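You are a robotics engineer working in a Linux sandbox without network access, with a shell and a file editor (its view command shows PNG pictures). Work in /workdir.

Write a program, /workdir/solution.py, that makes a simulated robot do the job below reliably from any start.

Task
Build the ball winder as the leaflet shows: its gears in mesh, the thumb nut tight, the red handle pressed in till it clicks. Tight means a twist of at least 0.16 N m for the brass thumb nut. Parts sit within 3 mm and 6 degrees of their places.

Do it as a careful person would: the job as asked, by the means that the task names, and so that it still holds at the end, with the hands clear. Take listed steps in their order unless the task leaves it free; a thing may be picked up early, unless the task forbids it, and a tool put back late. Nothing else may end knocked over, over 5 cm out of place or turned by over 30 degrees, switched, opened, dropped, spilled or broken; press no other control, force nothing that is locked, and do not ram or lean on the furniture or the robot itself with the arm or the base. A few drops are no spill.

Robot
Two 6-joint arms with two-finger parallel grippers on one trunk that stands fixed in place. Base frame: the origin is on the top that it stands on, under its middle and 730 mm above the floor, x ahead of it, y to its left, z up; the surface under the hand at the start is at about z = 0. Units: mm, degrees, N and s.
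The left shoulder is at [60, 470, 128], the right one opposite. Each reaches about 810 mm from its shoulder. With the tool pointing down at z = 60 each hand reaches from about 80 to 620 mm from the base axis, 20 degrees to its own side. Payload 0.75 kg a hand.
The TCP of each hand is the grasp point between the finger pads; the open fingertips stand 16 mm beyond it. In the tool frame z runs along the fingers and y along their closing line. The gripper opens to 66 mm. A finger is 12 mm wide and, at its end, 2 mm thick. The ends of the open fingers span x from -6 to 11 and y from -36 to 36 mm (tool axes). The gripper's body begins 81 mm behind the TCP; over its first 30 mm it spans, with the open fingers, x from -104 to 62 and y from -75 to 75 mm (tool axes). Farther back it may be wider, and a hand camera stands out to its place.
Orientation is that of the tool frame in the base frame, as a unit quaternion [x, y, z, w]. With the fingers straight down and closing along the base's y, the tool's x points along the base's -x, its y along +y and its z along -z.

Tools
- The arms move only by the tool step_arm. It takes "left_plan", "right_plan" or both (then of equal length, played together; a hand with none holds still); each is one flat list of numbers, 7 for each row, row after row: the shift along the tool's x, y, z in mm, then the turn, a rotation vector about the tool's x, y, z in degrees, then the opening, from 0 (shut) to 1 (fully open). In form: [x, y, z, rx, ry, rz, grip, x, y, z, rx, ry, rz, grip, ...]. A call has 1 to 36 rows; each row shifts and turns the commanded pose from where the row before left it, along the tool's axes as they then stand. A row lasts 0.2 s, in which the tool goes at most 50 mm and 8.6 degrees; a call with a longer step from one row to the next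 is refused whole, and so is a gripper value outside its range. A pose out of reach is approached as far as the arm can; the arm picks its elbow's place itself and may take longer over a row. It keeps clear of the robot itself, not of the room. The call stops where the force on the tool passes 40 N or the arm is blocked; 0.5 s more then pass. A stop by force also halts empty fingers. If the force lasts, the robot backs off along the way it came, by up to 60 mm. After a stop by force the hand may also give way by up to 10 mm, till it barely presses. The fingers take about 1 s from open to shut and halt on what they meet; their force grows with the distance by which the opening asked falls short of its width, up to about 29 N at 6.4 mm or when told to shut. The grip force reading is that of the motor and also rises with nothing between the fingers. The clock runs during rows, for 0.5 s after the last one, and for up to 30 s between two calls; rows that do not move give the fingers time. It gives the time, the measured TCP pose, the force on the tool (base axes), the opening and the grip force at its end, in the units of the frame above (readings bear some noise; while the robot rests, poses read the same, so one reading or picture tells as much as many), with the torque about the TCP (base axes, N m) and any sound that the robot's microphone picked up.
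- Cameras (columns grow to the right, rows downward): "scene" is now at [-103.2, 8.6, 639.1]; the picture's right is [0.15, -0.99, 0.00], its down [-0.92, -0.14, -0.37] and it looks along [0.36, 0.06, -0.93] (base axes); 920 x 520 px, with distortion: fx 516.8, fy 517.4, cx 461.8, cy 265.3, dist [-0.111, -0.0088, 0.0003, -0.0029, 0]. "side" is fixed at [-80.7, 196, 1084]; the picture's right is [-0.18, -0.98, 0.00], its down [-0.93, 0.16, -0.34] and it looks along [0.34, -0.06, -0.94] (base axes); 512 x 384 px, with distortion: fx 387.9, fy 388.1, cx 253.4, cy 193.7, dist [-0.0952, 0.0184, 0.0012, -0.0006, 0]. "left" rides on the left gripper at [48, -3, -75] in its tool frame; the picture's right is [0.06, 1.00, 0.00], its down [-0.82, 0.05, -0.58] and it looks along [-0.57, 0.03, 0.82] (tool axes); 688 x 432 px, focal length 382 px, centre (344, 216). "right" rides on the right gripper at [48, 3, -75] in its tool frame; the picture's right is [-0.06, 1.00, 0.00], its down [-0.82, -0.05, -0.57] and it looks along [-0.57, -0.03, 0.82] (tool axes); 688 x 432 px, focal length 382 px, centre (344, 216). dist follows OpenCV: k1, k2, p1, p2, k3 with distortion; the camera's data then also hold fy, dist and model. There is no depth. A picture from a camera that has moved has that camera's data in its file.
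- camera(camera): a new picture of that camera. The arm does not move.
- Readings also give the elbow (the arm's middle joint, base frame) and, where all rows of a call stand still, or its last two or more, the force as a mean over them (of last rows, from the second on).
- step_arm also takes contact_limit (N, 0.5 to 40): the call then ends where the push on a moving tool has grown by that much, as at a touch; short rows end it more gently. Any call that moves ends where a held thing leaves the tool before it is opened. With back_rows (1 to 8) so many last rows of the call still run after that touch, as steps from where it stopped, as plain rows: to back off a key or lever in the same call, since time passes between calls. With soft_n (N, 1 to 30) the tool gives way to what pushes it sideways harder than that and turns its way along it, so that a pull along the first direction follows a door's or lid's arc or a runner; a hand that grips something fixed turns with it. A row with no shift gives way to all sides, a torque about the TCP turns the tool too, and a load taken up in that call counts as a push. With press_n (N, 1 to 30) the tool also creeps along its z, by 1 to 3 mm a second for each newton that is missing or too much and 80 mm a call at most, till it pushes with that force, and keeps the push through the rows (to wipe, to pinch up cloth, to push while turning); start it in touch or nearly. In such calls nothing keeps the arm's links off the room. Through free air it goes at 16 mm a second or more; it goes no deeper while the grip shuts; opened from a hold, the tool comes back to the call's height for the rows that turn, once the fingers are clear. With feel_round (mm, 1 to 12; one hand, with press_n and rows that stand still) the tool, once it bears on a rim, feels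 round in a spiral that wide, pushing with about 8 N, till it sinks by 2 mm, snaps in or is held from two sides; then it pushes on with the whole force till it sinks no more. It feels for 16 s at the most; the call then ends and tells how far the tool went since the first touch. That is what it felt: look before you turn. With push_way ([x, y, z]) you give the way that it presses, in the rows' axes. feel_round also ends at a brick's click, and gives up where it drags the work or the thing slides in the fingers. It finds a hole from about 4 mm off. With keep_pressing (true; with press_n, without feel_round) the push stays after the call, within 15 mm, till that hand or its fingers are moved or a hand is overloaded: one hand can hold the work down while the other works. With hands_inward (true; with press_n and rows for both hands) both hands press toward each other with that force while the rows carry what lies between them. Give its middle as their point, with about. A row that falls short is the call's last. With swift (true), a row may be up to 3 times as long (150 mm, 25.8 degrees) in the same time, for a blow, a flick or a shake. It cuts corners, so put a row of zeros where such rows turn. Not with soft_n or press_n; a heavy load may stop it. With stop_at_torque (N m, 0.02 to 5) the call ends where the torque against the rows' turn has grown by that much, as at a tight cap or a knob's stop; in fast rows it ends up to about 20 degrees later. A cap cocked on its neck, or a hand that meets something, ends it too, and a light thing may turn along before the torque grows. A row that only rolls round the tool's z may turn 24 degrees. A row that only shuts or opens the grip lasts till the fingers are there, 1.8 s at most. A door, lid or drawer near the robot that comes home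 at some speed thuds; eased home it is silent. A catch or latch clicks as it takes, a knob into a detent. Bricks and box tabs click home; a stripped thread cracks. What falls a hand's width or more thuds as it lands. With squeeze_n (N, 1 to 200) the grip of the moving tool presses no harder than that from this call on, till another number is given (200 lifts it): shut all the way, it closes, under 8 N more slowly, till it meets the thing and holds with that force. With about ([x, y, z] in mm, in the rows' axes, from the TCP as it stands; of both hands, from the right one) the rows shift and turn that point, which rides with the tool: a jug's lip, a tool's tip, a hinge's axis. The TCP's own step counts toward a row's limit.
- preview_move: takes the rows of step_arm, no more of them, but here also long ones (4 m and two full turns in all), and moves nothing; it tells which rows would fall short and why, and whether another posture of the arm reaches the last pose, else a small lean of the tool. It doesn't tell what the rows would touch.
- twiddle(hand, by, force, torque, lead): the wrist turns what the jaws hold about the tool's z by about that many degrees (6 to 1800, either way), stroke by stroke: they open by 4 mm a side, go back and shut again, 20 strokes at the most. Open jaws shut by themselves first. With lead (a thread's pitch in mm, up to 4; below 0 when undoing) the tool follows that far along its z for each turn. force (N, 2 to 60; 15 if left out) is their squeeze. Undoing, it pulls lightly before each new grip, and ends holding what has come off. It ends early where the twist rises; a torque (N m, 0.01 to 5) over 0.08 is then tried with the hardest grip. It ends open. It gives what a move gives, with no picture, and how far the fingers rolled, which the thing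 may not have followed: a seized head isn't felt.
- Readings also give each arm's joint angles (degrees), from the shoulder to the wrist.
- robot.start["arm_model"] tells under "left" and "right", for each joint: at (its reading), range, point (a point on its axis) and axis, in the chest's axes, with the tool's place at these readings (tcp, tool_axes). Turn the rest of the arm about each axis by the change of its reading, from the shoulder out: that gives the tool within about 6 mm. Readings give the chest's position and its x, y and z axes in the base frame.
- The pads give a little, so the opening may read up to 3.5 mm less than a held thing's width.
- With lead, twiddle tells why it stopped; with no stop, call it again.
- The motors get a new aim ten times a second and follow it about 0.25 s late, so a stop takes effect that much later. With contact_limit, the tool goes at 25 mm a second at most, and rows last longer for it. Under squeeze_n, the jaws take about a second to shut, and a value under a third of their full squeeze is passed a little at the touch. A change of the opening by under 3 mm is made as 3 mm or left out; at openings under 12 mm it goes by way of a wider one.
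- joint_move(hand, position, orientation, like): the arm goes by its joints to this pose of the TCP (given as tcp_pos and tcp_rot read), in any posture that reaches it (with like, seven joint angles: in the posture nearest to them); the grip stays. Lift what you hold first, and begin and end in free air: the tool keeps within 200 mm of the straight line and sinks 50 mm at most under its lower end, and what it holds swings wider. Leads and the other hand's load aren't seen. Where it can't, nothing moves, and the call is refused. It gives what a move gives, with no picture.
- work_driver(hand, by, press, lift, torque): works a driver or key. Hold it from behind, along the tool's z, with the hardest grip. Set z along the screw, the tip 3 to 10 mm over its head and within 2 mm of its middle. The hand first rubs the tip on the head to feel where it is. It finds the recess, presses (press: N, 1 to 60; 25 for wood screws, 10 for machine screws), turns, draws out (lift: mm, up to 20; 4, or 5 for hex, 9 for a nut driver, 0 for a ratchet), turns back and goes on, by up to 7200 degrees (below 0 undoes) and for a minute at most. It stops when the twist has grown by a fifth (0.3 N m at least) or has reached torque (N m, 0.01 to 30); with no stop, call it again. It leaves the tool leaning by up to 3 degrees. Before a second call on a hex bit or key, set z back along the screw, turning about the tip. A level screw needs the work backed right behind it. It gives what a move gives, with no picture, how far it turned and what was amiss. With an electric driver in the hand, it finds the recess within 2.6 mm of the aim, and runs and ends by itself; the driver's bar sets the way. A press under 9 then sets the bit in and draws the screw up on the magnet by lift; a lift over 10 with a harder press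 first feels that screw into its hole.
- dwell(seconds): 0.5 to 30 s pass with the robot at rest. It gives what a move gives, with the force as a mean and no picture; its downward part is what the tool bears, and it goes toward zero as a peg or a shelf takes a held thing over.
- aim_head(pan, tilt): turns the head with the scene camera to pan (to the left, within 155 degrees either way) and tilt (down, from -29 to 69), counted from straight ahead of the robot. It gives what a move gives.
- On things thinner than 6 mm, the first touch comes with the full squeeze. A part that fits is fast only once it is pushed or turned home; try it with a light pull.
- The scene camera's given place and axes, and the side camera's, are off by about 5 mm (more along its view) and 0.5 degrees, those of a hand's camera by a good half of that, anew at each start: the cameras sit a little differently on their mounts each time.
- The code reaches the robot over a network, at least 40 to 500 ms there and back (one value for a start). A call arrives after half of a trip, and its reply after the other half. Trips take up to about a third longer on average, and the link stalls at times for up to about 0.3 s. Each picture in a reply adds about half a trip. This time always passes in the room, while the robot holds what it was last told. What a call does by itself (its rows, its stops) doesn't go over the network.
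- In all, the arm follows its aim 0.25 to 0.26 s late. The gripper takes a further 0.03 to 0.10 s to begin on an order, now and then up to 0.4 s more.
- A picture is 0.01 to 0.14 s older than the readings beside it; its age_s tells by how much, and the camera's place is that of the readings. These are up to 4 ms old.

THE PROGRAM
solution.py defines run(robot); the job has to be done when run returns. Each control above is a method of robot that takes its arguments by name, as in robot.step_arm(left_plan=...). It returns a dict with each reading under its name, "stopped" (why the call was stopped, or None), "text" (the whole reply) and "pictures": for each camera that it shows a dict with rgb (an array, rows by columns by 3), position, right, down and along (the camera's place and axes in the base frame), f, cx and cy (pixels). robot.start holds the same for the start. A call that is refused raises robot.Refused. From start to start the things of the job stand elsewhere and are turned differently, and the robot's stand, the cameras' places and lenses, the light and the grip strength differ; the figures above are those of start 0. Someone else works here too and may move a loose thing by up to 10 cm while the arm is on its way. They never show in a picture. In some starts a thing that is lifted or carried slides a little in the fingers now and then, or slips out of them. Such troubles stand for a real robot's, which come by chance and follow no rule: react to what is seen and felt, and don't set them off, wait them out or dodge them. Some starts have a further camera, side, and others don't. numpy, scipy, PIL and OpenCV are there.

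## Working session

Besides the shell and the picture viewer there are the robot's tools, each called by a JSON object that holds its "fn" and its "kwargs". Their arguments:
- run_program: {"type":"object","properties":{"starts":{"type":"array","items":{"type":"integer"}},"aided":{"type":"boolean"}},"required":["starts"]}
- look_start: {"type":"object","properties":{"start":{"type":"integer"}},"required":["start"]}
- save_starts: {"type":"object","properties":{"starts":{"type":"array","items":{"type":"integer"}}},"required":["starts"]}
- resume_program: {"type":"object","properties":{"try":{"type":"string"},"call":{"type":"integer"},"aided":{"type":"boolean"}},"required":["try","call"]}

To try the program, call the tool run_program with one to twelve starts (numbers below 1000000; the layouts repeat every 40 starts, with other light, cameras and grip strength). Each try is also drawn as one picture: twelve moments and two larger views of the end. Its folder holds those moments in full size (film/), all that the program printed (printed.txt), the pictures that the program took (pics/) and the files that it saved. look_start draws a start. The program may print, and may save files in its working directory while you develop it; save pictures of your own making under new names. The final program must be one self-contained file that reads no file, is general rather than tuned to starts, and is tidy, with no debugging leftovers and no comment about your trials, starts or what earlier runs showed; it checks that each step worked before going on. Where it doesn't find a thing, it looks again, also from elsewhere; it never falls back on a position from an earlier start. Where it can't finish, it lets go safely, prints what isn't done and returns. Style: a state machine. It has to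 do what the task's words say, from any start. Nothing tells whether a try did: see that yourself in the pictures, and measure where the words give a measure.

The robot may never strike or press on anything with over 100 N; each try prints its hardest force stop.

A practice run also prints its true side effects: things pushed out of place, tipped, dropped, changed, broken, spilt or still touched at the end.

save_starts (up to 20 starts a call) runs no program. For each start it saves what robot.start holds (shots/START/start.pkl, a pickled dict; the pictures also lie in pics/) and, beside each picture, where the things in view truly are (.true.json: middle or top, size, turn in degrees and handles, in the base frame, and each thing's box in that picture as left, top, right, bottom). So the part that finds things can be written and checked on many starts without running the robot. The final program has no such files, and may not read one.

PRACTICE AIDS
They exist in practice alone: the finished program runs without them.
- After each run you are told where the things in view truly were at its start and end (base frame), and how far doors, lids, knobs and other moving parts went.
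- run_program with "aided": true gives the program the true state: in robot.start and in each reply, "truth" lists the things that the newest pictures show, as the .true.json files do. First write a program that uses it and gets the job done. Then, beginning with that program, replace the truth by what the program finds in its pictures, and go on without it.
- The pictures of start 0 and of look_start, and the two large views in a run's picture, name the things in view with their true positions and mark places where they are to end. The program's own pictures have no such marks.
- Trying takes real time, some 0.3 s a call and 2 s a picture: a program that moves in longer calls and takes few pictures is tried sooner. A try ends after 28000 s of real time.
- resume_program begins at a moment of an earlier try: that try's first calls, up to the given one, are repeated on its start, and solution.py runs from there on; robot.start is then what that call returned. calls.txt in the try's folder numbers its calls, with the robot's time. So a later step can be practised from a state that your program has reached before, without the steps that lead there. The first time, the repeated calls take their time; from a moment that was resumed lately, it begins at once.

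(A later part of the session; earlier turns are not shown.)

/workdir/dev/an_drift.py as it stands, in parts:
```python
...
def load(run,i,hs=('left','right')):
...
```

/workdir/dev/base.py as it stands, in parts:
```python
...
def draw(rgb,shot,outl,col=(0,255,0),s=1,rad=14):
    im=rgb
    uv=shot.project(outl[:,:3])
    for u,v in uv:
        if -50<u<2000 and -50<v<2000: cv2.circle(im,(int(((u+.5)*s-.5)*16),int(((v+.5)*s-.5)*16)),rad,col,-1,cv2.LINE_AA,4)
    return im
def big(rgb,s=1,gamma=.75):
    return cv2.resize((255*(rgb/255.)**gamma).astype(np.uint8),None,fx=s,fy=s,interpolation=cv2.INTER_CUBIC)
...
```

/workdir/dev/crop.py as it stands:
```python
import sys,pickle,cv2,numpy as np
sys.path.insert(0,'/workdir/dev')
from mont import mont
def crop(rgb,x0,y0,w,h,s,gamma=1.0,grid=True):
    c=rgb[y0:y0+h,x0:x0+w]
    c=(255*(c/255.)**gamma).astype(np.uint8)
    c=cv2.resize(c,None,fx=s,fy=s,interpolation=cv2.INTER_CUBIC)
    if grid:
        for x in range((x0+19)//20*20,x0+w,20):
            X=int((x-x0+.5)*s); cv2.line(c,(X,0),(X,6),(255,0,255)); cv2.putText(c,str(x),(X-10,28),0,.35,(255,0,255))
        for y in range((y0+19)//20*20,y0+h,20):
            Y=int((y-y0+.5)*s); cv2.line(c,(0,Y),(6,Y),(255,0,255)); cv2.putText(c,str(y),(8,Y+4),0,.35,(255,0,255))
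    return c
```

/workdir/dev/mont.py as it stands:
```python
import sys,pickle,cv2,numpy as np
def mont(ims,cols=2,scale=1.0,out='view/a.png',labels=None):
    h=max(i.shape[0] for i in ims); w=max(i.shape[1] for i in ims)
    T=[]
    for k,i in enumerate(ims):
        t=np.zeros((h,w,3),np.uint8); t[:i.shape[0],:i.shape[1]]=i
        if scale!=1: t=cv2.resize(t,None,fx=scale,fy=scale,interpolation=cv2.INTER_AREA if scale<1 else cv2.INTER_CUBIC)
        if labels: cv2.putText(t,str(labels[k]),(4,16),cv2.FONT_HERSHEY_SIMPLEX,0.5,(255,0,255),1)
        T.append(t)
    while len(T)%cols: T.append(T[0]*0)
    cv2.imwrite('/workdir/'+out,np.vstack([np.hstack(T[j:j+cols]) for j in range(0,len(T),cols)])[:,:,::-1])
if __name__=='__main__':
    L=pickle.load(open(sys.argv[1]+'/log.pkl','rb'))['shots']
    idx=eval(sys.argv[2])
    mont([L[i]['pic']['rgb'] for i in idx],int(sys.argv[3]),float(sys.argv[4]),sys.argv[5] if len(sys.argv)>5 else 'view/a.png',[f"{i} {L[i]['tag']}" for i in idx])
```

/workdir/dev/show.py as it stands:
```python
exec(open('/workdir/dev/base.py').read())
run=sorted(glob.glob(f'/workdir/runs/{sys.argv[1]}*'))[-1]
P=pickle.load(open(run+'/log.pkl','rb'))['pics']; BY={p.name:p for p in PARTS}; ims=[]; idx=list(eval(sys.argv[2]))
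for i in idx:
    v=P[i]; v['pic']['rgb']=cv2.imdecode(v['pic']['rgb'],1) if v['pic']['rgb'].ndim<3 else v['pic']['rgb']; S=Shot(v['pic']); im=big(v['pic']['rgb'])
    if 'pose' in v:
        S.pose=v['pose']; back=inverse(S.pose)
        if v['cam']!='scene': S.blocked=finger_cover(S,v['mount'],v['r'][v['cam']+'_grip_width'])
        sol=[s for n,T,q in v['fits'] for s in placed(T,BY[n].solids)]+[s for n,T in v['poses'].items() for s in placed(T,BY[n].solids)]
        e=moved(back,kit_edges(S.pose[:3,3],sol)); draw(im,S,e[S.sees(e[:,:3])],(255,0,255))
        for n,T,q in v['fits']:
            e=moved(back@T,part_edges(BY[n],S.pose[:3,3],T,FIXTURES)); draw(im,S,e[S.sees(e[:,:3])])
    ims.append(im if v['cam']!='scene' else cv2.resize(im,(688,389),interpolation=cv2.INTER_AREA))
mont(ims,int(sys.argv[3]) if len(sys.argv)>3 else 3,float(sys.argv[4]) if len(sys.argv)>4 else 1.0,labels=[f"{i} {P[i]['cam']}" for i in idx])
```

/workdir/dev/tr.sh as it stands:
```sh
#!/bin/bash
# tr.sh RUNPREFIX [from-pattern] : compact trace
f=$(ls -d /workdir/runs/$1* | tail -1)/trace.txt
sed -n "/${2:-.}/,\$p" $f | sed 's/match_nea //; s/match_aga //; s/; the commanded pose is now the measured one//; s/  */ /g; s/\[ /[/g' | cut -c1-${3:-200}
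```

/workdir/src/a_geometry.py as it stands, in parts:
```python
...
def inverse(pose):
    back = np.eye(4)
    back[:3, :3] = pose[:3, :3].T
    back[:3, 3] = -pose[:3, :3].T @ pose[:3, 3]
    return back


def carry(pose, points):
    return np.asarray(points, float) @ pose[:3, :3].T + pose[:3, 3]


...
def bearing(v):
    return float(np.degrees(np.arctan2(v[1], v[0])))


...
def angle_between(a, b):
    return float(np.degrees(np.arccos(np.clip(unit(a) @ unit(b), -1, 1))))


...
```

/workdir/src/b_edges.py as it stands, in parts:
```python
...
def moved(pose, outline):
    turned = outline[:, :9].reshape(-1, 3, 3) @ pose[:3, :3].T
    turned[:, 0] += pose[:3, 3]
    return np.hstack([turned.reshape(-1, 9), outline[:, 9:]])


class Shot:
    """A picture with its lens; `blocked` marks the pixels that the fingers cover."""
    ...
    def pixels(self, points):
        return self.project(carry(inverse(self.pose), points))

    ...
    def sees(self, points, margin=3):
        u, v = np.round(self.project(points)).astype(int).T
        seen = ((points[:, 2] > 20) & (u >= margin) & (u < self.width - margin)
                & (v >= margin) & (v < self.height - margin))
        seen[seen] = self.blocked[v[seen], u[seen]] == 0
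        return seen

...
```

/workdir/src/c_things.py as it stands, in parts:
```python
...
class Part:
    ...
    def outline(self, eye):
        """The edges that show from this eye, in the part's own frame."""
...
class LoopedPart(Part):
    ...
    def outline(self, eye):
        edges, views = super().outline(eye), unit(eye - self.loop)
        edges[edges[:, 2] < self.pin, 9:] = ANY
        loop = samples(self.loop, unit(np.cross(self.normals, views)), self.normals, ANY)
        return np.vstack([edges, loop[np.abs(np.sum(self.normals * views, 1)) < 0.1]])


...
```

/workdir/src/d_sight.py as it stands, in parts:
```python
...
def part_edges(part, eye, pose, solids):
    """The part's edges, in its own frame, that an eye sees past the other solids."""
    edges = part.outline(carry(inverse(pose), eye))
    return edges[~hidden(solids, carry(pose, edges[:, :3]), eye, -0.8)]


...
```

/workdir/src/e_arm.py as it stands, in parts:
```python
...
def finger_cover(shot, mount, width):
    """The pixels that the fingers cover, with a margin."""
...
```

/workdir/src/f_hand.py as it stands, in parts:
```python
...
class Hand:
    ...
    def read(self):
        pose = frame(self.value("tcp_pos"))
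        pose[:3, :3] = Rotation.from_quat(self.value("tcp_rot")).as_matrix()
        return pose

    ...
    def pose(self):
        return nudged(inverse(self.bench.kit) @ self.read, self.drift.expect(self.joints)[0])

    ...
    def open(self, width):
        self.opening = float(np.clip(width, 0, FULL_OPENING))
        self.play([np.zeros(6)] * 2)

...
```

View /workdir/view/a.png

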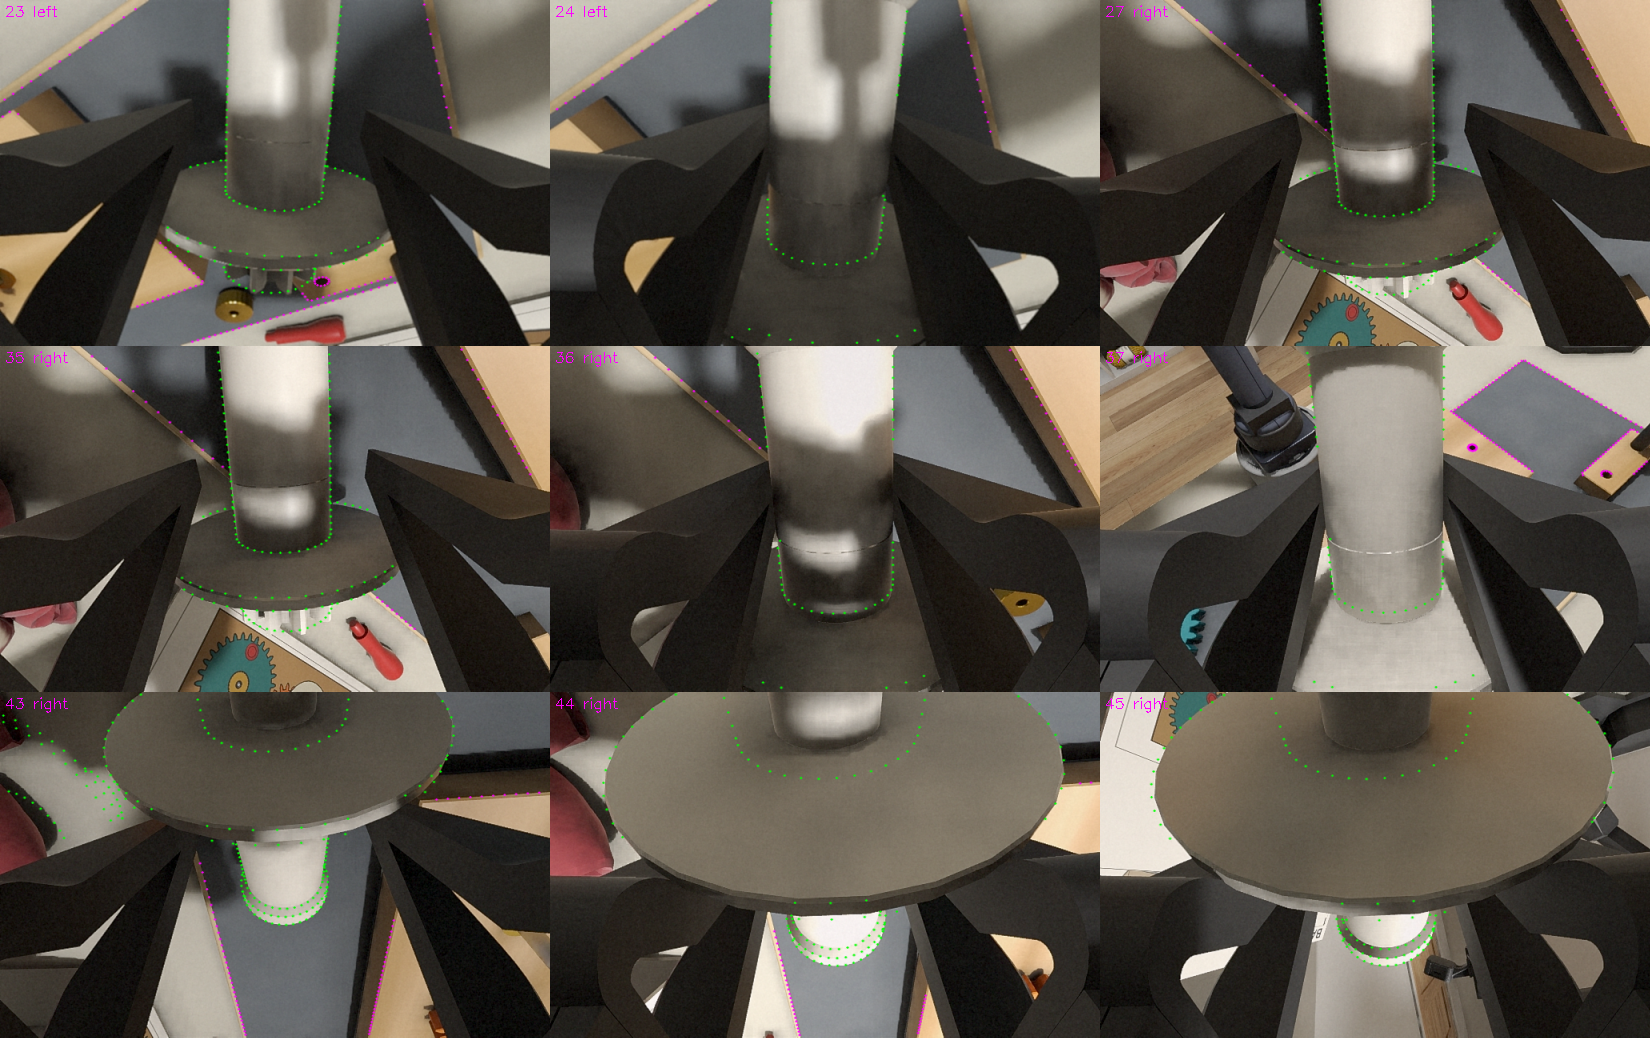

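```bash
cd /workdir && python - <<'E'
import pickle
L=pickle.load(open('runs/016_start4/log.pkl','rb'))['log']
for n,k,r,c in L:
    if 75<=c<=79: print(c,n,r['right_grip_width'],r['right_gripper_force'],r['stopped'])
E
dev/tr.sh 016_start2 "== hand_over \[220" 170 | head -60; python dev/show.py 016_start2 "range(61,70)" 3 0.8
```

```text
75 step_arm 55.7 0.1 None
76 step_arm 55.8 0.6 None
77 step_arm 55.8 0.5 None
78 step_arm 30.9 30.9 None
79 step_arm 41.9 0.5 None
== hand_over [220] t=415.3 real=498 handle left
 [222] pic 56 l d=1.2/0.3 at [62. -29.7 187.3] w 11.1
 handle q0.77 [63.6 -15.4 164.3] tilt 59.3 yaw -52.5
 [224] settle 0x True [1.3 0.8 0.6]
 [225] pic 57 r d=1.3/0.1 at [64.7 -109.4 219.8] w 44.3
 handle q0.88 [63.1 -20.2 163.9] tilt 58.9 yaw -53.0
 [226] settle 0x True [-0.5 0.3 -0.1]
 [227] pic 58 r d=0.2/0.1 at [64.1 -94.3 209.4] w 44.3
 handle q0.88 [62.9 -19.8 163.8] tilt 59.0 yaw -53.0
 [228] settle 0x True [0.5 0.1 0.9]
 [234] pic 59 r d=0.5/0.1 at [63.4 -73.7 196.8] w 17.3
 handle q0.81 [63.5 -19. 163.9] tilt 58.9 yaw -53.2
== route [234] t=444.9 real=528 handle right
== align [234] t=444.9 real=528 handle right
 [236] pic 60 r d=1.8/0.3 at [42.8 -86.8 131.8] w 17.3
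 handle q0.72 [42.6 -87.7 67.7] tilt 1.2 yaw -61.0
 crank wheel q0.90 [-0.1 -74.4 38.8] tilt 0.3 yaw -18.0
 find_cran crank wheel q0.98 [-0.1 -74.4 38.8] tilt 0.3 yaw -18.0
 [238] pic 61 r d=0.1/0.0 at [35.9 -85.1 119.8] w 17.3
 handle q0.74 [32.5 -86. 55.8] tilt 1.7 yaw -60.2
 crank wheel q0.90 [-0.1 -74.6 39.1] tilt 0.3 yaw -17.9
 find_cran crank wheel q0.00 [-0.1 -74.6 39.1] tilt 0.3 yaw -17.9
 [244] settle 6x False [0.6 -0.4 0.6]
== enter [244] t=460.2 real=546 handle right
 [245] glide to [35.1 -86. 44.5] miss [1.5 3.3 8.2] [0.9 -0.5 0. ] F [0.9, 6.1, 16.6]
 [246] glide to [35.1 -86. 49.7] miss [1.3 3. 3. ] [0.9 -0.1 0. ] F [1.4, 3.0, 14.3]
 [247] glide to [35.1 -86. 49.8] miss [0.5 0.2 3. ] [0.1 -0.4 0.3] F [-1.3, -1.9, 14.0]
 [248] glide to [35.1 -86. 49.8] miss [0.4 0.4 2.9] [0.3 -0. -0.2] F [0.1, 2.5, 21.9]
 [249] pic 62 r d=0.1/0.0 at [37.1 -85.7 116.8] w 17.3
 handle q0.64 [35.9 -85.4 52.7] tilt 0.6 yaw -60.2
 [250 t=484.8] step_arm {'press_n': 6, 'feel_round': 4} the right tool went since the first touch: [-2.8, 3.7, -1.7]
 [250] push (6,) {'feel_round': 4} tcp [34.5 -81.6 115. ] tilt 0.5 F [0.3, 9.9, 19.5] T [-0.38, 0.16, 0.02]
 [251] pic 63 r LOOSE d=0.0/0.0 at [34.5 -81.6 115. ] w 17.3
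 handle q0.60 [59.9 -74.8 59.2] tilt 25.4 yaw -62.7
 SETBACK the handle does not go in
== recover [251] t=484.8 real=605 handle right
 [252] pic 64 r LOOSE d=0.0/0.0 at [34.5 -81.6 115. ] w 17.3
 handle q0.52 [59.8 -74.9 59.3] tilt 25.4 yaw -62.8
== route [252] t=484.8 real=607 handle right
== align [252] t=484.8 real=607 handle right
 [254] pic 65 r d=1.2/0.2 at [40.3 -91.3 121.7] w 17.3
 handle q0.56 [39.6 -92.5 60.6] tilt 1.6 yaw -59.3
 crank wheel q0.65 [-0.7 -74.5 39.8] tilt 0.4 yaw -15.2
 find_cran crank wheel q0.00 [-0.7 -74.5 39.8] tilt 0.4 yaw -15.2
 [256] pic 66 r d=0.2/0.0 at [34.7 -84.8 117.1] w 17.3
 handle q0.55 [34.2 -84.8 56.1] tilt 0.4 yaw -60.0
 crank wheel q0.70 [-0.5 -74.6 40.1] tilt 0.6 yaw -15.3
 find_cran crank wheel q0.00 [-0.5 -74.6 40.1] tilt 0.6 yaw -15.3
 [262] settle 6x False [-0.8 0.7 0.3]
== enter [262] t=498.7 real=622 handle right
 [263] glide to [35.2 -84.3 44.5] miss [1. 0.7 8.2] [0.8 0.1 -0.3] F [6.6, 8.9, 18.9]
 [264] glide to [35.2 -84.3 49.7] miss [1.1 0.9 3. ] [0.6 -0.3 -0.1] F [-1.8, -11.2, 10.9]
 [265] glide to [35.2 -84.3 49.7] miss [1.4 1.1 2.8] [0.2 -0.2 -0.1] F [-1.9, -13.2, 14.3]
 [266] glide to [35.2 -84.3 49.5] miss [1.7 1.7 2.6] [0.4 -0.3 0.1] F [10.8, 9.0, 27.1]
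 [267] pic 67 r d=0.1/0.0 at [37. -83.5 113.2] w 17.3
 handle q0.87 [15.9 -90.7 55.6] tilt 19.3 yaw -60.4
 [268 t=518.1] step_arm {'press_n': 6, 'feel_round': 7} the right tool went since the first touch: [-10.0, -7.9, -33.5] / stopped in row 3 (right hand): it sank and bears
 [268] push (6,) {'feel_round': 7} tcp [27.2 -91.1 79.8] tilt 25.8 F [-1.4, -3.5, -0.6] T [0.28, -0.02, -0.13]
 [269] pic 68 r LOOSE d=0.0/0.0 at [27.2 -91.1 79.8] w 17.3
 handle q0.37 [-17.1 -105.5 41.7] tilt 49.2 yaw -64.9
```

View /workdir/view/a.png

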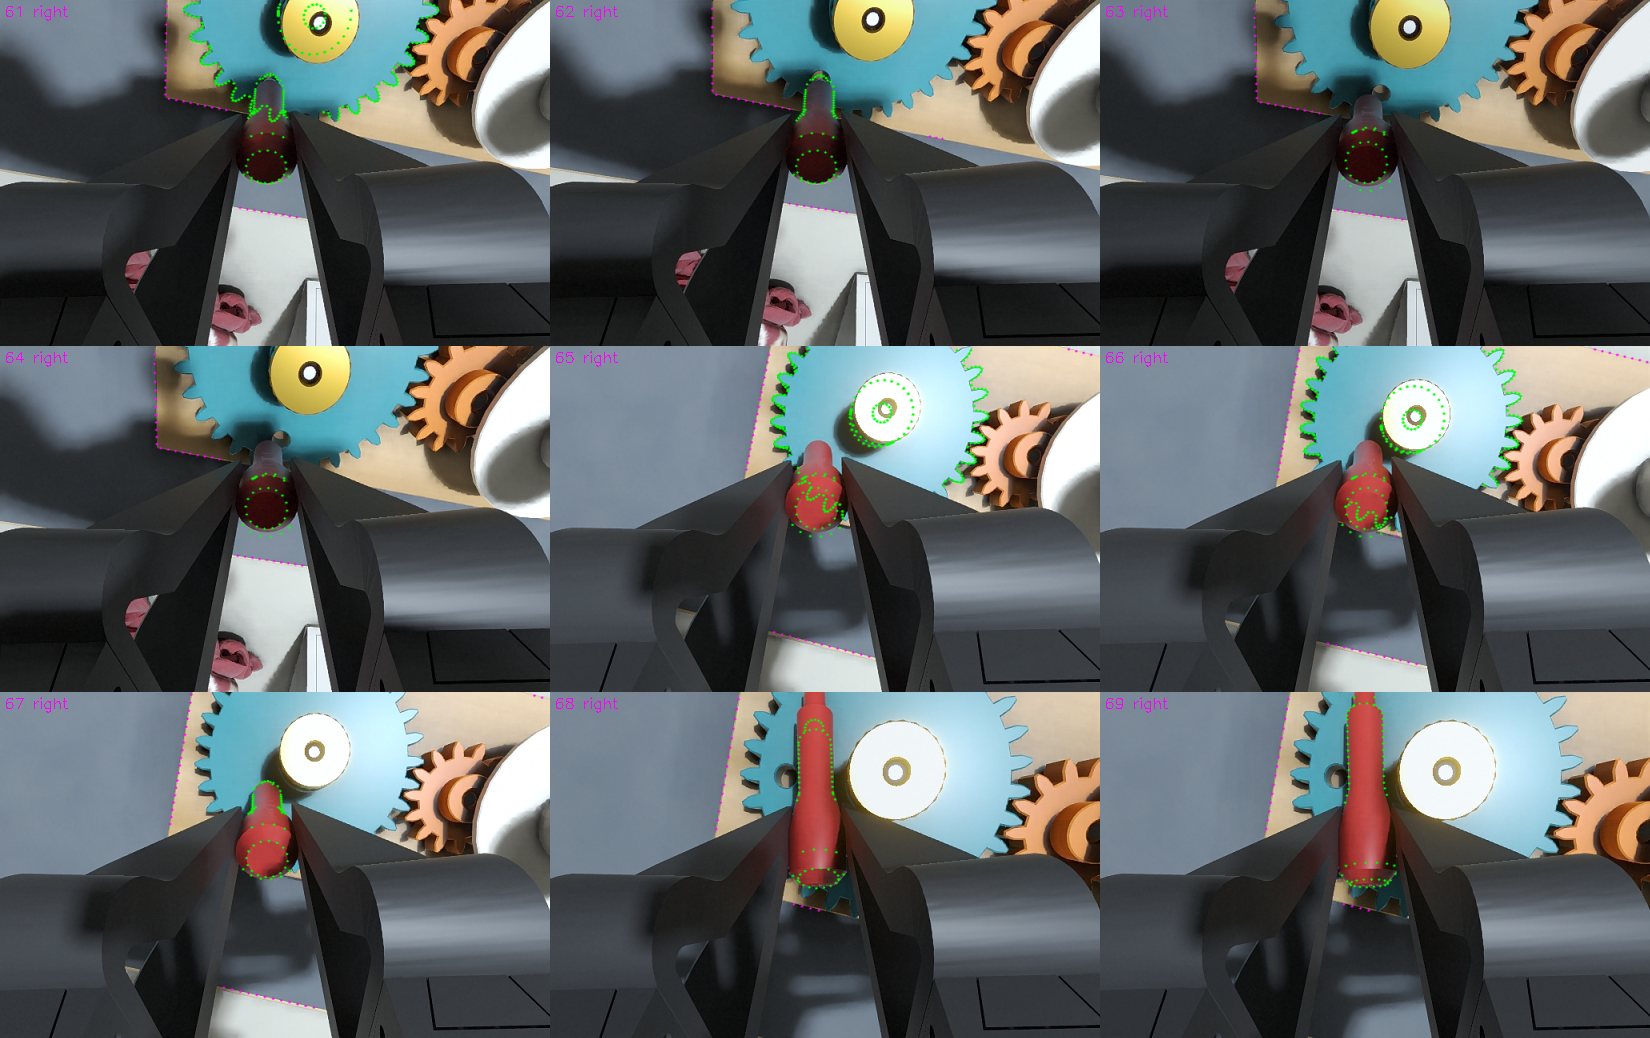

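```bash
cd /workdir && dev/tr.sh 016_start3 "== approach \[264" 170 | head -70; python dev/show.py 016_start3 "range(71,80)" 3 0.8
```

```text
== approach [264] t=461.5 real=581 yarn guide left
 [266] pic 71 l d=0.4/0.1 at [102.9 239.6 149.5] w 32.9
 yarn guide q0.62 [105.1 245.2 11.2] tilt 0.3 yaw 1.1
 [268] settle 1x True [0.8 0. 3. ]
 [269] pic 72 l d=0.6/0.1 at [105.6 245.4 91.8] w 32.9
 yarn guide q0.64 [104.3 245.1 12. ] tilt 0.2 yaw -0.2
== take [269] t=467.9 real=587 yarn guide left
 [272] settle 1x True [0.2 0.4 0.5]
 [275] pic 73 l d=0.1/0.0 at [102.8 245.2 100. ] w 12.4
 yarn guide q0.43 [100.1 245.6 39.1] tilt 0.4 yaw 0.6
== route [275] t=474.7 real=594 yarn guide left
== align [275] t=474.7 real=594 yarn guide left
 [277] pic 74 l d=0.4/0.1 at [3.5 119.6 114.3] w 12.4
 yarn guide q0.35 [1.8 120. 53.5] tilt 0.8 yaw 1.2
 [279] pic 75 l LOOSE d=0.0/0.0 at [2.9 118.9 103.1] w 12.4
 yarn guide q0.28 [-1.2 119.6 42.2] tilt 1.4 yaw -0.7
 [280] settle 1x True [0.4 0.4 1.2]
== enter [280] t=481.1 real=602 yarn guide left
 [281] glide to [0. 120. 31.] miss [-0. -1.4 7.2] [-0.5 0. -0.1] F [1.9, -1.8, 18.4]
 [282] glide to [0. 120. 35.2] miss [-0.2 -2.3 2.9] [-1.1 -0.2 -0.2] F [2.3, -3.7, 25.7]
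 [283] glide to [0. 120. 35.1] miss [-0.3 -1.8 2.9] [-0.4 0.1 -0.2] F [-2.0, 9.1, 14.1]
 [284] glide to [0. 120. 35.] miss [-0.4 -2. 2.4] [-0.5 0. -0.2] F [0.4, 1.9, 26.0]
 [285] pic 76 l LOOSE d=0.0/0.0 at [2.2 118.3 98.4] w 12.4
 yarn guide q0.52 [-0.5 119.2 36.1] tilt 0.5 yaw -3.2
 [286 t=502.1] step_arm {'press_n': 6, 'feel_round': 4} the left tool went since the first touch: [6.6, 6.4, -3.1]
 [286] push (6,) {'feel_round': 4} tcp [8.9 124.7 95.5] tilt 1.5 F [-3.7, 8.9, 8.3] T [-0.24, 0.09, 0.03]
 [287] pic 77 l d=0.1/0.0 at [8.9 124.7 95.4] w 12.4
 yarn guide q0.33 [5.9 127.2 34.3] tilt 2.0 yaw -4.0
 SETBACK the yarn guide does not go in
== recover [287] t=502.1 real=642 yarn guide left
 [289] pic 78 l d=0.1/0.0 at [9.6 124.7 109.5] w 12.4
 yarn guide q0.31 [6.1 128.8 48.4] tilt 3.4 yaw -4.7
== route [289] t=503.9 real=645 yarn guide left
== align [289] t=503.9 real=645 yarn guide left
 [291] pic 79 l d=0.1/0.0 at [2.2 119.1 115.7] w 12.4
 yarn guide q0.34 [-0.6 119.2 55.1] tilt 0.5 yaw -0.2
 [293] pic 80 l LOOSE d=0.0/0.0 at [2.5 120.3 105.8] w 12.4
 yarn guide q0.36 [-1.2 119.8 45.8] tilt 0.7 yaw -0.9
 [299] settle 6x True [-0.4 -0.4 -0.8]
== enter [299] t=514.2 real=656 yarn guide left
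 [300] glide to [0. 120. 31.] miss [-0.4 -3.3 4. ] [-1.1 0. 0. ] F [1.7, 0.2, 16.0]
 [301] glide to [0. 120. 32.] miss [-0.6 -1.5 2.9] [-0.6 -0.2 -0.7] F [-0.8, 5.9, 10.9]
 [302] glide to [0. 120. 31.9] miss [-1. -1.5 2.9] [-0.7 0.2 0.2] F [-1.0, 2.3, 19.2]
 [303] glide to [0. 120. 31.9] miss [-1.3 -1.1 2.9] [-0.6 0.4 0.1] F [-2.1, 5.9, 20.4]
 [304] pic 81 l LOOSE d=0.0/0.0 at [2.9 119.4 94.8] w 12.4
 yarn guide q0.36 [-2. 119.1 34.7] tilt 1.1 yaw 0.8
 [305 t=537.2] step_arm {'press_n': 6, 'feel_round': 7} the left tool went since the first touch: [0.4, -3.8, -9.1] / stopped in row 3 (left hand): it sank and bears agai
 [305] push (6,) {'feel_round': 7} tcp [3.1 115.6 85.9] tilt 3.6 F [0.6, -1.0, 3.0] T [-0.49, 0.07, 0.01]
 [306] pic 82 l LOOSE d=0.0/0.0 at [3.1 115.6 85.9] w 12.4
 yarn guide q0.47 [-1.4 119.1 25.3] tilt 3.4 yaw 1.0
== press [306] t=537.2 real=700 yarn guide left
 [307] glide to [0. 120. 21.] miss [-0.7 -1.6 3.3] [-0.4 -0. -0.4] F [3.3, -11.7, -0.1]
 [308] push (10, 8) {'push_way': [0.005926885981981049, 0.00039119165382360603, 0.9999823593402267]} tcp [2.5 118.7 81. ] tilt 1.1 F [-0.6, 2.1, 14.5] T [0.2, 0.25, -0.06
 [309] push (1, 6) {} tcp [2.5 118.7 81.1] tilt 1.1 F [-0.1, 4.2, 5.1] T [-0.24, 0.08, -0.08]
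== release [309] t=542.9 real=710 yarn guide left
== verify [311] t=546.2 real=714 yarn guide left
 [312] pic 83 l d=0.4/0.1 at [0.2 119. 156.4] w 32.5
 yarn guide q0.46 [0.3 120. 20.6] tilt 1.1 yaw -0.4
== finish [312] t=546.2 real=715 left
```

View /workdir/view/a.png

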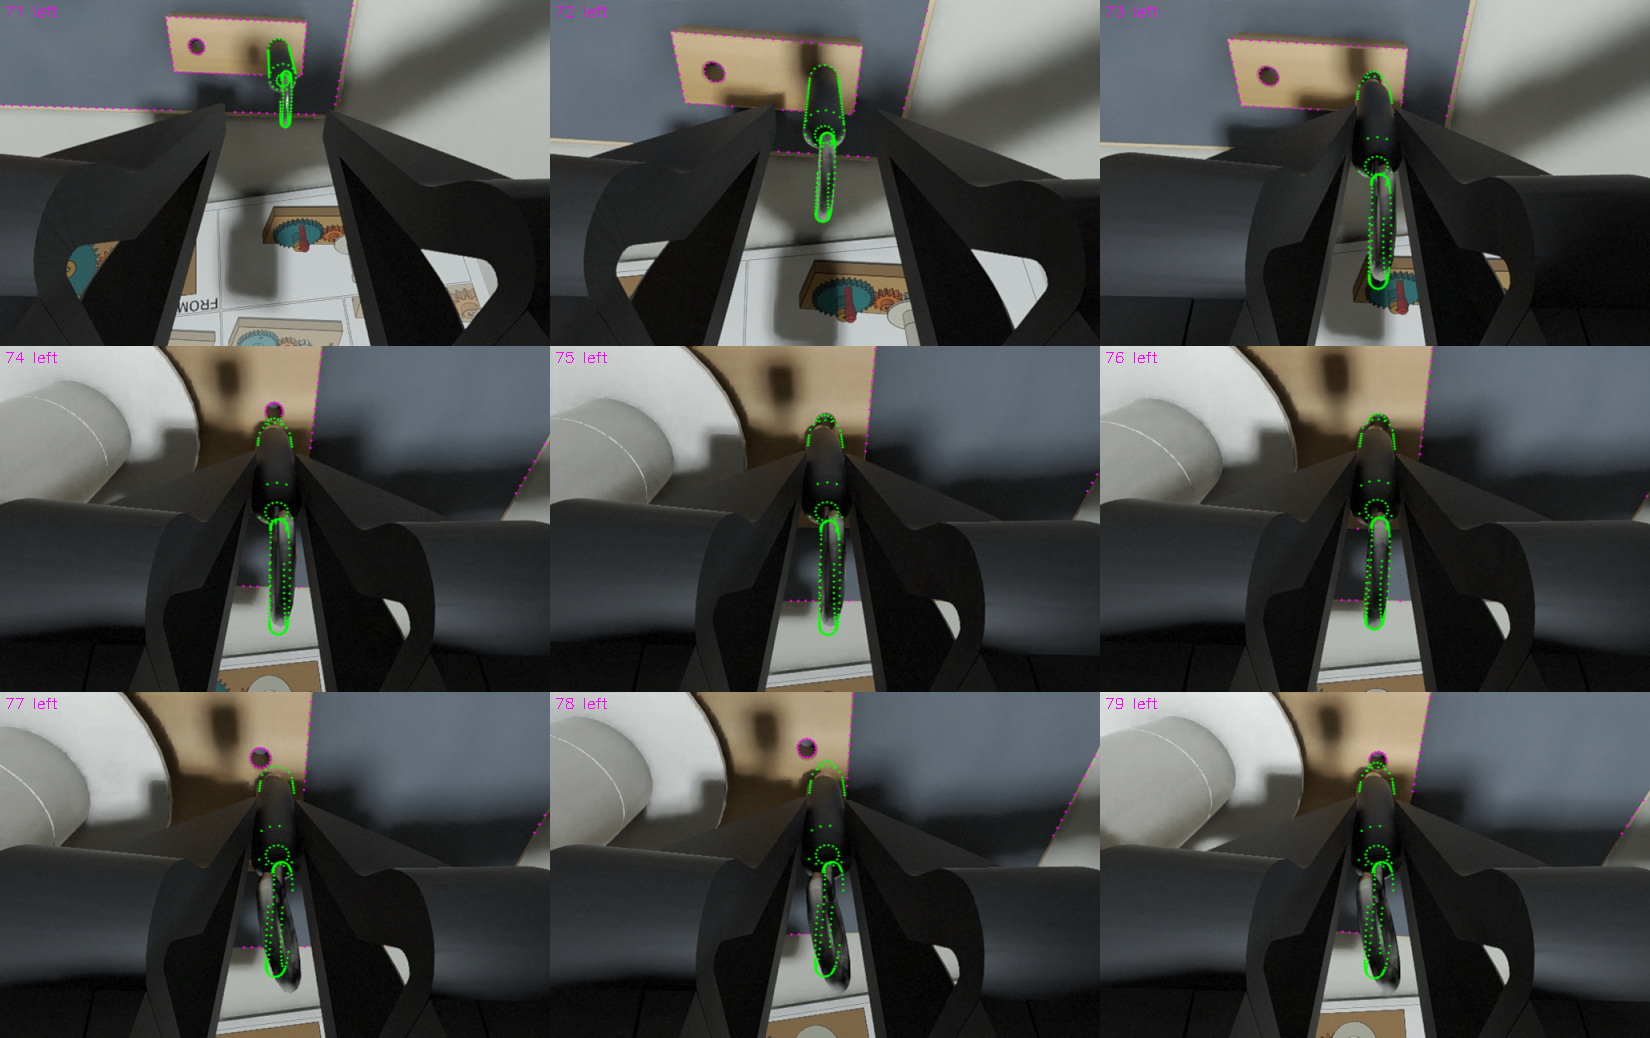

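```bash
cd /workdir && cat > dev/t1.py <<'E'
exec(open('/workdir/dev/base.py').read())
for run in sorted(glob.glob('runs/01*')):
    try: P=pickle.load(open(run+'/log.pkl','rb'))['pics']
    except Exception as e: print(run,e); continue
    print(run,len(P),'aided' if any(p.get('truth') for p in P) else '', [(i,p['load'][0]) for i,p in enumerate(P) if p.get('load') in('handle','yarn guide')])
    for p in P:
        if p.get('truth') and p.get('load')=='handle':
            print([t for t in p['truth'] if 'handle' in t['name']] if isinstance(p['truth'],list) else p['truth']); break
E
python dev/t1.py; cat shots/3/pics/000_scene.true.json | head -c 1500
```

```text
runs/010_start0 11 aided []
runs/011_start0 [Errno 2] No such file or directory: 'runs/011_start0/log.pkl'
runs/012_start0 30  []
runs/013_start0 19  [(15, 'h'), (16, 'h')]
runs/014_start0 20  [(4, 'h'), (5, 'h'), (8, 'h'), (9, 'h'), (10, 'h'), (11, 'h'), (12, 'h'), (13, 'h'), (14, 'h'), (18, 'y'), (19, 'y')]
runs/015_start0 142  [(71, 'h'), (72, 'h'), (75, 'h'), (76, 'h'), (77, 'h'), (78, 'h'), (79, 'h'), (80, 'h'), (81, 'h'), (86, 'y'), (87, 'y'), (88, 'y'), (89, 'y'), (90, 'y'), (91, 'y'), (92, 'y'), (93, 'y'), (94, 'y'), (95, 'y'), (96, 'y'), (97, 'y'), (98, 'y'), (99, 'y'), (100, 'y'), (101, 'y'), (102, 'y'), (103, 'y'), (104, 'y'), (109, 'y')]
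runs/015_start1 43  []
runs/015_start2 43  []
runs/015_start3 43  []
runs/016_start1 74  [(57, 'h'), (58, 'h'), (61, 'h'), (62, 'h'), (63, 'h'), (64, 'h'), (69, 'y'), (70, 'y'), (71, 'y'), (72, 'y')]
runs/016_start2 118  [(55, 'h'), (56, 'h'), (59, 'h'), (60, 'h'), (61, 'h'), (62, 'h'), (63, 'h'), (64, 'h'), (65, 'h'), (66, 'h'), (67, 'h'), (68, 'h'), (69, 'h'), (74, 'h'), (75, 'h'), (78, 'h'), (79, 'h'), (80, 'h'), (81, 'h'), (82, 'h'), (83, 'h'), (84, 'h'), (85, 'h'), (86, 'h'), (87, 'h'), (88, 'h'), (89, 'h'), (90, 'h'), (91, 'h'), (92, 'h'), (93, 'h'), (94, 'h'), (95, 'h'), (96, 'h'), (97, 'h'), (98, 'h'), (99, 'h'), (100, 'h'), (101, 'h'), (102, 'h'), (103, 'h'), (104, 'h'), (105, 'h'), (106, 'h')]
runs/016_start3 84  [(57, 'h'), (58, 'h'), (60, 'h'), (61, 'h'), (64, 'h'), (65, 'h'), (66, 'h'), (67, 'h'), (68, 'h'), (73, 'y'), (74, 'y'), (75, 'y'), (76, 'y'), (77, 'y'), (78, 'y'), (79, 'y'), (80, 'y'), (81, 'y'), (82, 'y')]
runs/016_start4 101  [(79, 'h'), (80, 'h'), (83, 'h'), (84, 'h'), (85, 'h'), (86, 'h'), (96, 'y'), (97, 'y'), (98, 'y'), (99, 'y')]
{"time_s": 0.0, "things": [{"name": "small gear", "centre": [279.0, 64.0, 20.0], "size": [55.0, 54.0, 22.0], "yaw": 100.0, "tilt": 0, "foot_top_z": [9.0, 31.0], "box": [375, 177, 416, 216]}, {"name": "yarn spindle", "centre": [123.0, 243.0, 67.0], "size": [88.0, 88.0, 115.0], "yaw": -112.0, "tilt": 0, "foot_top_z": [9.0, 124.0], "box": [202, 266, 285, 345]}, {"name": "crank wheel", "centre": [217.0, -206.0, 24.0], "size": [111.0, 111.0, 30.0], "yaw": 115.0, "tilt": 0, "foot_top_z": [9.0, 39.0], "box": [558, 185, 643, 263]}, {"name": "yarn guide", "centre": [250.0, 270.0, 63.0], "size": [14.0, 23.0, 105.0], "yaw": -90.0, "tilt": 0, "foot_top_z": [11.0, 116.0], "box": [211, 181, 245, 226]}, {"name": "brass thumb nut",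 "centre": [282.0, -63.0, 16.0], "size": [27.0, 27.0, 14.0], "yaw": 162.0, "tilt": 0, "foot_top_z": [9.0, 23.0], "box": [479, 177, 499, 197]}, {"name": "crank handle", "centre": [185.0, 330.0, 13.0], "size": [19.0, 19.0, 71.0], "yaw": 136.0, "tilt": 74, "foot_top_z": [-8.0, 35.0], "box": [172, 261, 220, 283]}, {"name": "ball winder leaflet", "centre": [490.0, 241.0, 133.0], "size": [420.0, 193.0, 265.0], "yaw": -78.0, "tilt": 0, "foot_top_z": [0.0, 265.0], "box": [37, -58, 427, 179]}, {"name": "winder project board", "centre": [190.0, 20.0, 14.0], "size": [600.0, 230.0, 27.0], "yaw": -90.0, "tilt": 0, "foot_top_z": [0.0, 27.0], "box": [196, 169, 675, 359]}, {"name": "ball winder base", "centre": [145.0, 25.0, 49.0], "size": [280.0, 120.0, 80.0], "yaw": -90.0, "tilt
```

```bash
cd /workdir && cat > dev/zoom.py <<'E'
exec(open('/workdir/dev/base.py').read())
BY={p.name:p for p in PARTS}; _L={}
def load(run,i):
    if run not in _L: _L[run]=pickle.load(open(sorted(glob.glob(f'/workdir/runs/{run}*'))[-1]+'/log.pkl','rb'))['pics']
    v=_L[run][i]
    if v['pic']['rgb'].ndim<3: v['pic']['rgb']=cv2.imdecode(v['pic']['rgb'],1)
    S=Shot(v['pic'])
    if 'pose' in v: S.pose=v['pose']
    if 'mount' in v: S.blocked=finger_cover(S,v['mount'],v['r'][v['cam']+'_grip_width']); S.anchored=v['anchored']
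    return v,S
def zoom(v,S,items,box,s=3,gamma=.6):
    im=big(v['pic']['rgb'],s,gamma); back=inverse(S.pose)
    for part,T,col in items:
        e=moved(back@T,part_edges(part,S.pose[:3,3],T,FIXTURES)); draw(im,S,e[S.sees(e[:,:3])],col,s,16)
    x0,y0,x1,y1=[int(b*s) for b in box]; return im[y0:y1,x0:x1]
if __name__=='__main__' and len(sys.argv)>1:
    ims=[];labs=[]
    for run,i in eval(sys.argv[1]):
        v,S=load(run,i); items=[(BY[v['load']],v['tool']@v['held'],(0,255,0))] if v.get('load') and len(sys.argv)<5 else []
        ims.append(zoom(v,S,items,eval(sys.argv[2]))); labs.append(f'{run[1:3]}.{run[9:]}:{i}')
    mont(ims,int(sys.argv[3]),1.0,labels=labs)
E
python dev/zoom.py "[('016_start1',69),('016_start1',70),('016_start3',73),('016_start3',74),('016_start4',96),('016_start4',97),('015_start0',86),('015_start0',87)]" "(305,60,385,390)" 8
```

```text
(no output)
```

View /workdir/view/a.png

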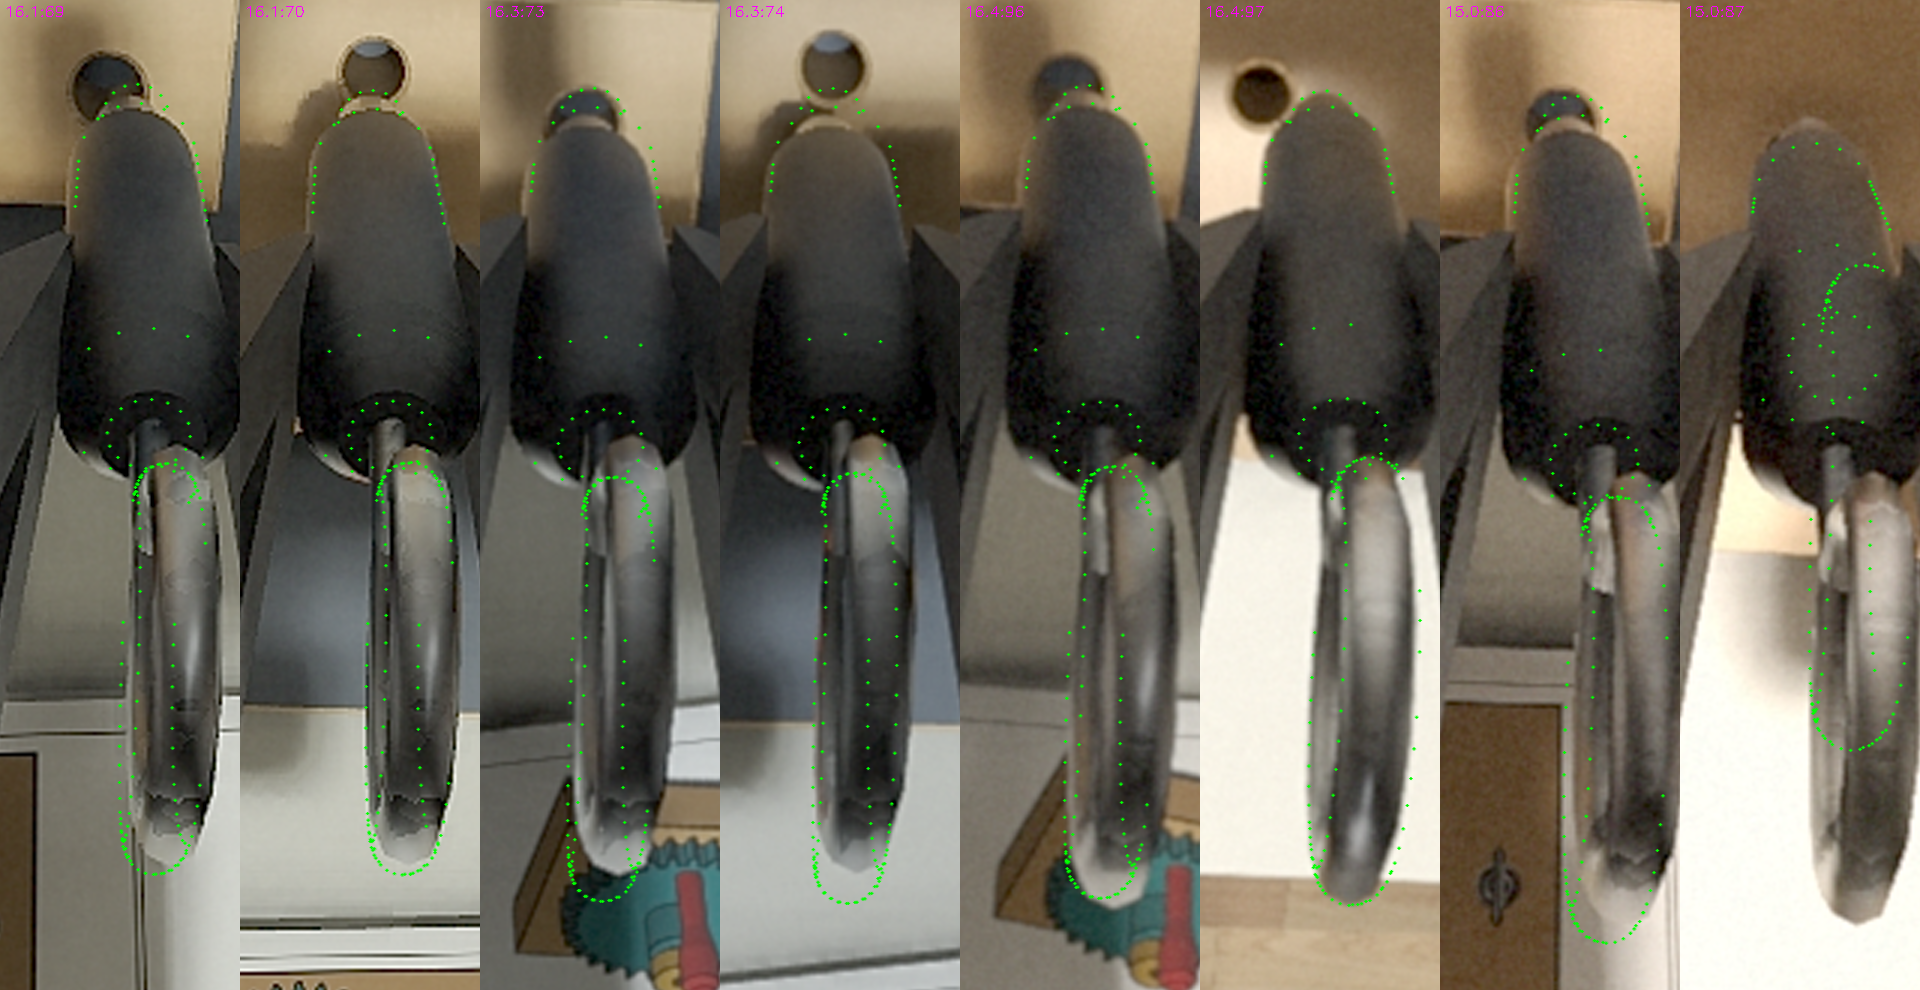

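View /workdir/start0/pics/000_scene.png

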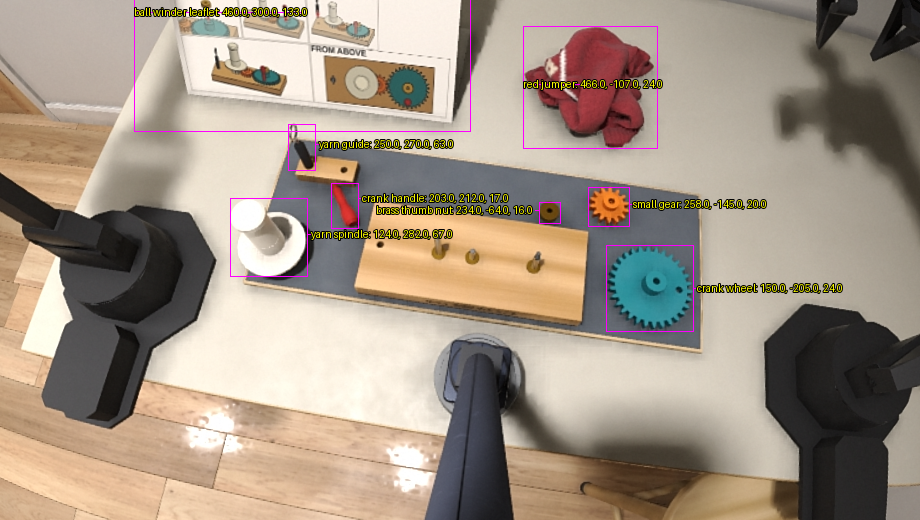

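```bash
cd /workdir && ls -la view | head -50; ls pics | head; cat dev/an_leaf.py
```

```text
total 21708
drwxr-xr-x 2 agent agent    4096 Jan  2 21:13 .
drwxr-xr-x 9 agent agent    4096 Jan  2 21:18 ..
-rw-r--r-- 1 agent agent 2354442 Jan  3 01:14 a.png
-rw-r--r-- 1 agent agent  750757 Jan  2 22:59 b.png
-rw-r--r-- 1 agent agent 3604504 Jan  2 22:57 c.png
-rw-r--r-- 1 agent agent 3869131 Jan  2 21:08 m0.png
-rw-r--r-- 1 agent agent 3850191 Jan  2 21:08 m1.png
-rw-r--r-- 1 agent agent 3846094 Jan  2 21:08 m2.png
-rw-r--r-- 1 agent agent 3935745 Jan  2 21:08 m3.png
exec(open('/workdir/dev/base.py').read())
for i in range(40):
    t=truth(i); b=np.array(t['yarn guide']['centre'])-(105,245,0); b[2]=0
    row=f'{i:2d} '
    for k,e in t.items():
        if k not in TN.values(): row+=f"{k[:8]} {np.array(e['centre'])-b} {e.get('size')} {e.get('yaw')} | "
    for n in TN.values():
        e=t[n]; p=np.array(e['centre'])-b
        if p[0]>145 and n!='yarn guide': row+=f" {n.split()[-1]} {p[0]:.0f},{p[1]:.0f} t{e.get('tilt')}"
    print(row.replace('. ',' ').replace('.0',''))
```

```bash
cd /workdir && cat > dev/t2.py <<'E'
import sys; sys.argv=sys.argv[:1]
exec(open('/workdir/dev/zoom.py').read())
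c=[]
for run in ['015_start0','016_start1','016_start2','016_start3','016_start4']:
    load(run,0)
    for i,v in enumerate(_L[run]):
        if not v.get('anchored') or 'yarn guide' not in v['poses'] or v['poses']['yarn guide'][1,3]<200: continue
        v,S=load(run,i); p=carry(inverse(S.pose),carry(GUIDE_STAND,[(0,0,93)]))
        if S.sees(p,25)[0]:
            w=S.pose[:3,3]-carry(GUIDE_STAND,(0,0,93)); c.append((np.linalg.norm(p),run,i,bearing(w),angle_between(w,UP)))
c.sort(); ims=[];labs=[]
for d,run,i,b,e in c[:24]:
    v,S=load(run,i); u,w=S.pixels(carry(GUIDE_STAND,(0,0,87))); r=int(22*382/d); s=150/r
    im=big(v['pic']['rgb'],s,.6); e_=moved(inverse(S.pose)@GUIDE_STAND,GUIDE.outline(carry(inverse(GUIDE_STAND),S.pose[:3,3]))); draw(im,S,e_[::3],(0,255,0),s,10)
    im=cv2.copyMakeBorder(im,150,150,150,150,0); ims.append(im[int(w*s):int(w*s)+300,int(u*s):int(u*s)+300]); labs.append(f'{run[2]}{run[-1]}:{i} d{d:.0f} b{b:.0f} e{e:.0f}')
mont(ims,6,1.0,labels=labs)
E
python dev/t2.py
```

```text
(no output)
```

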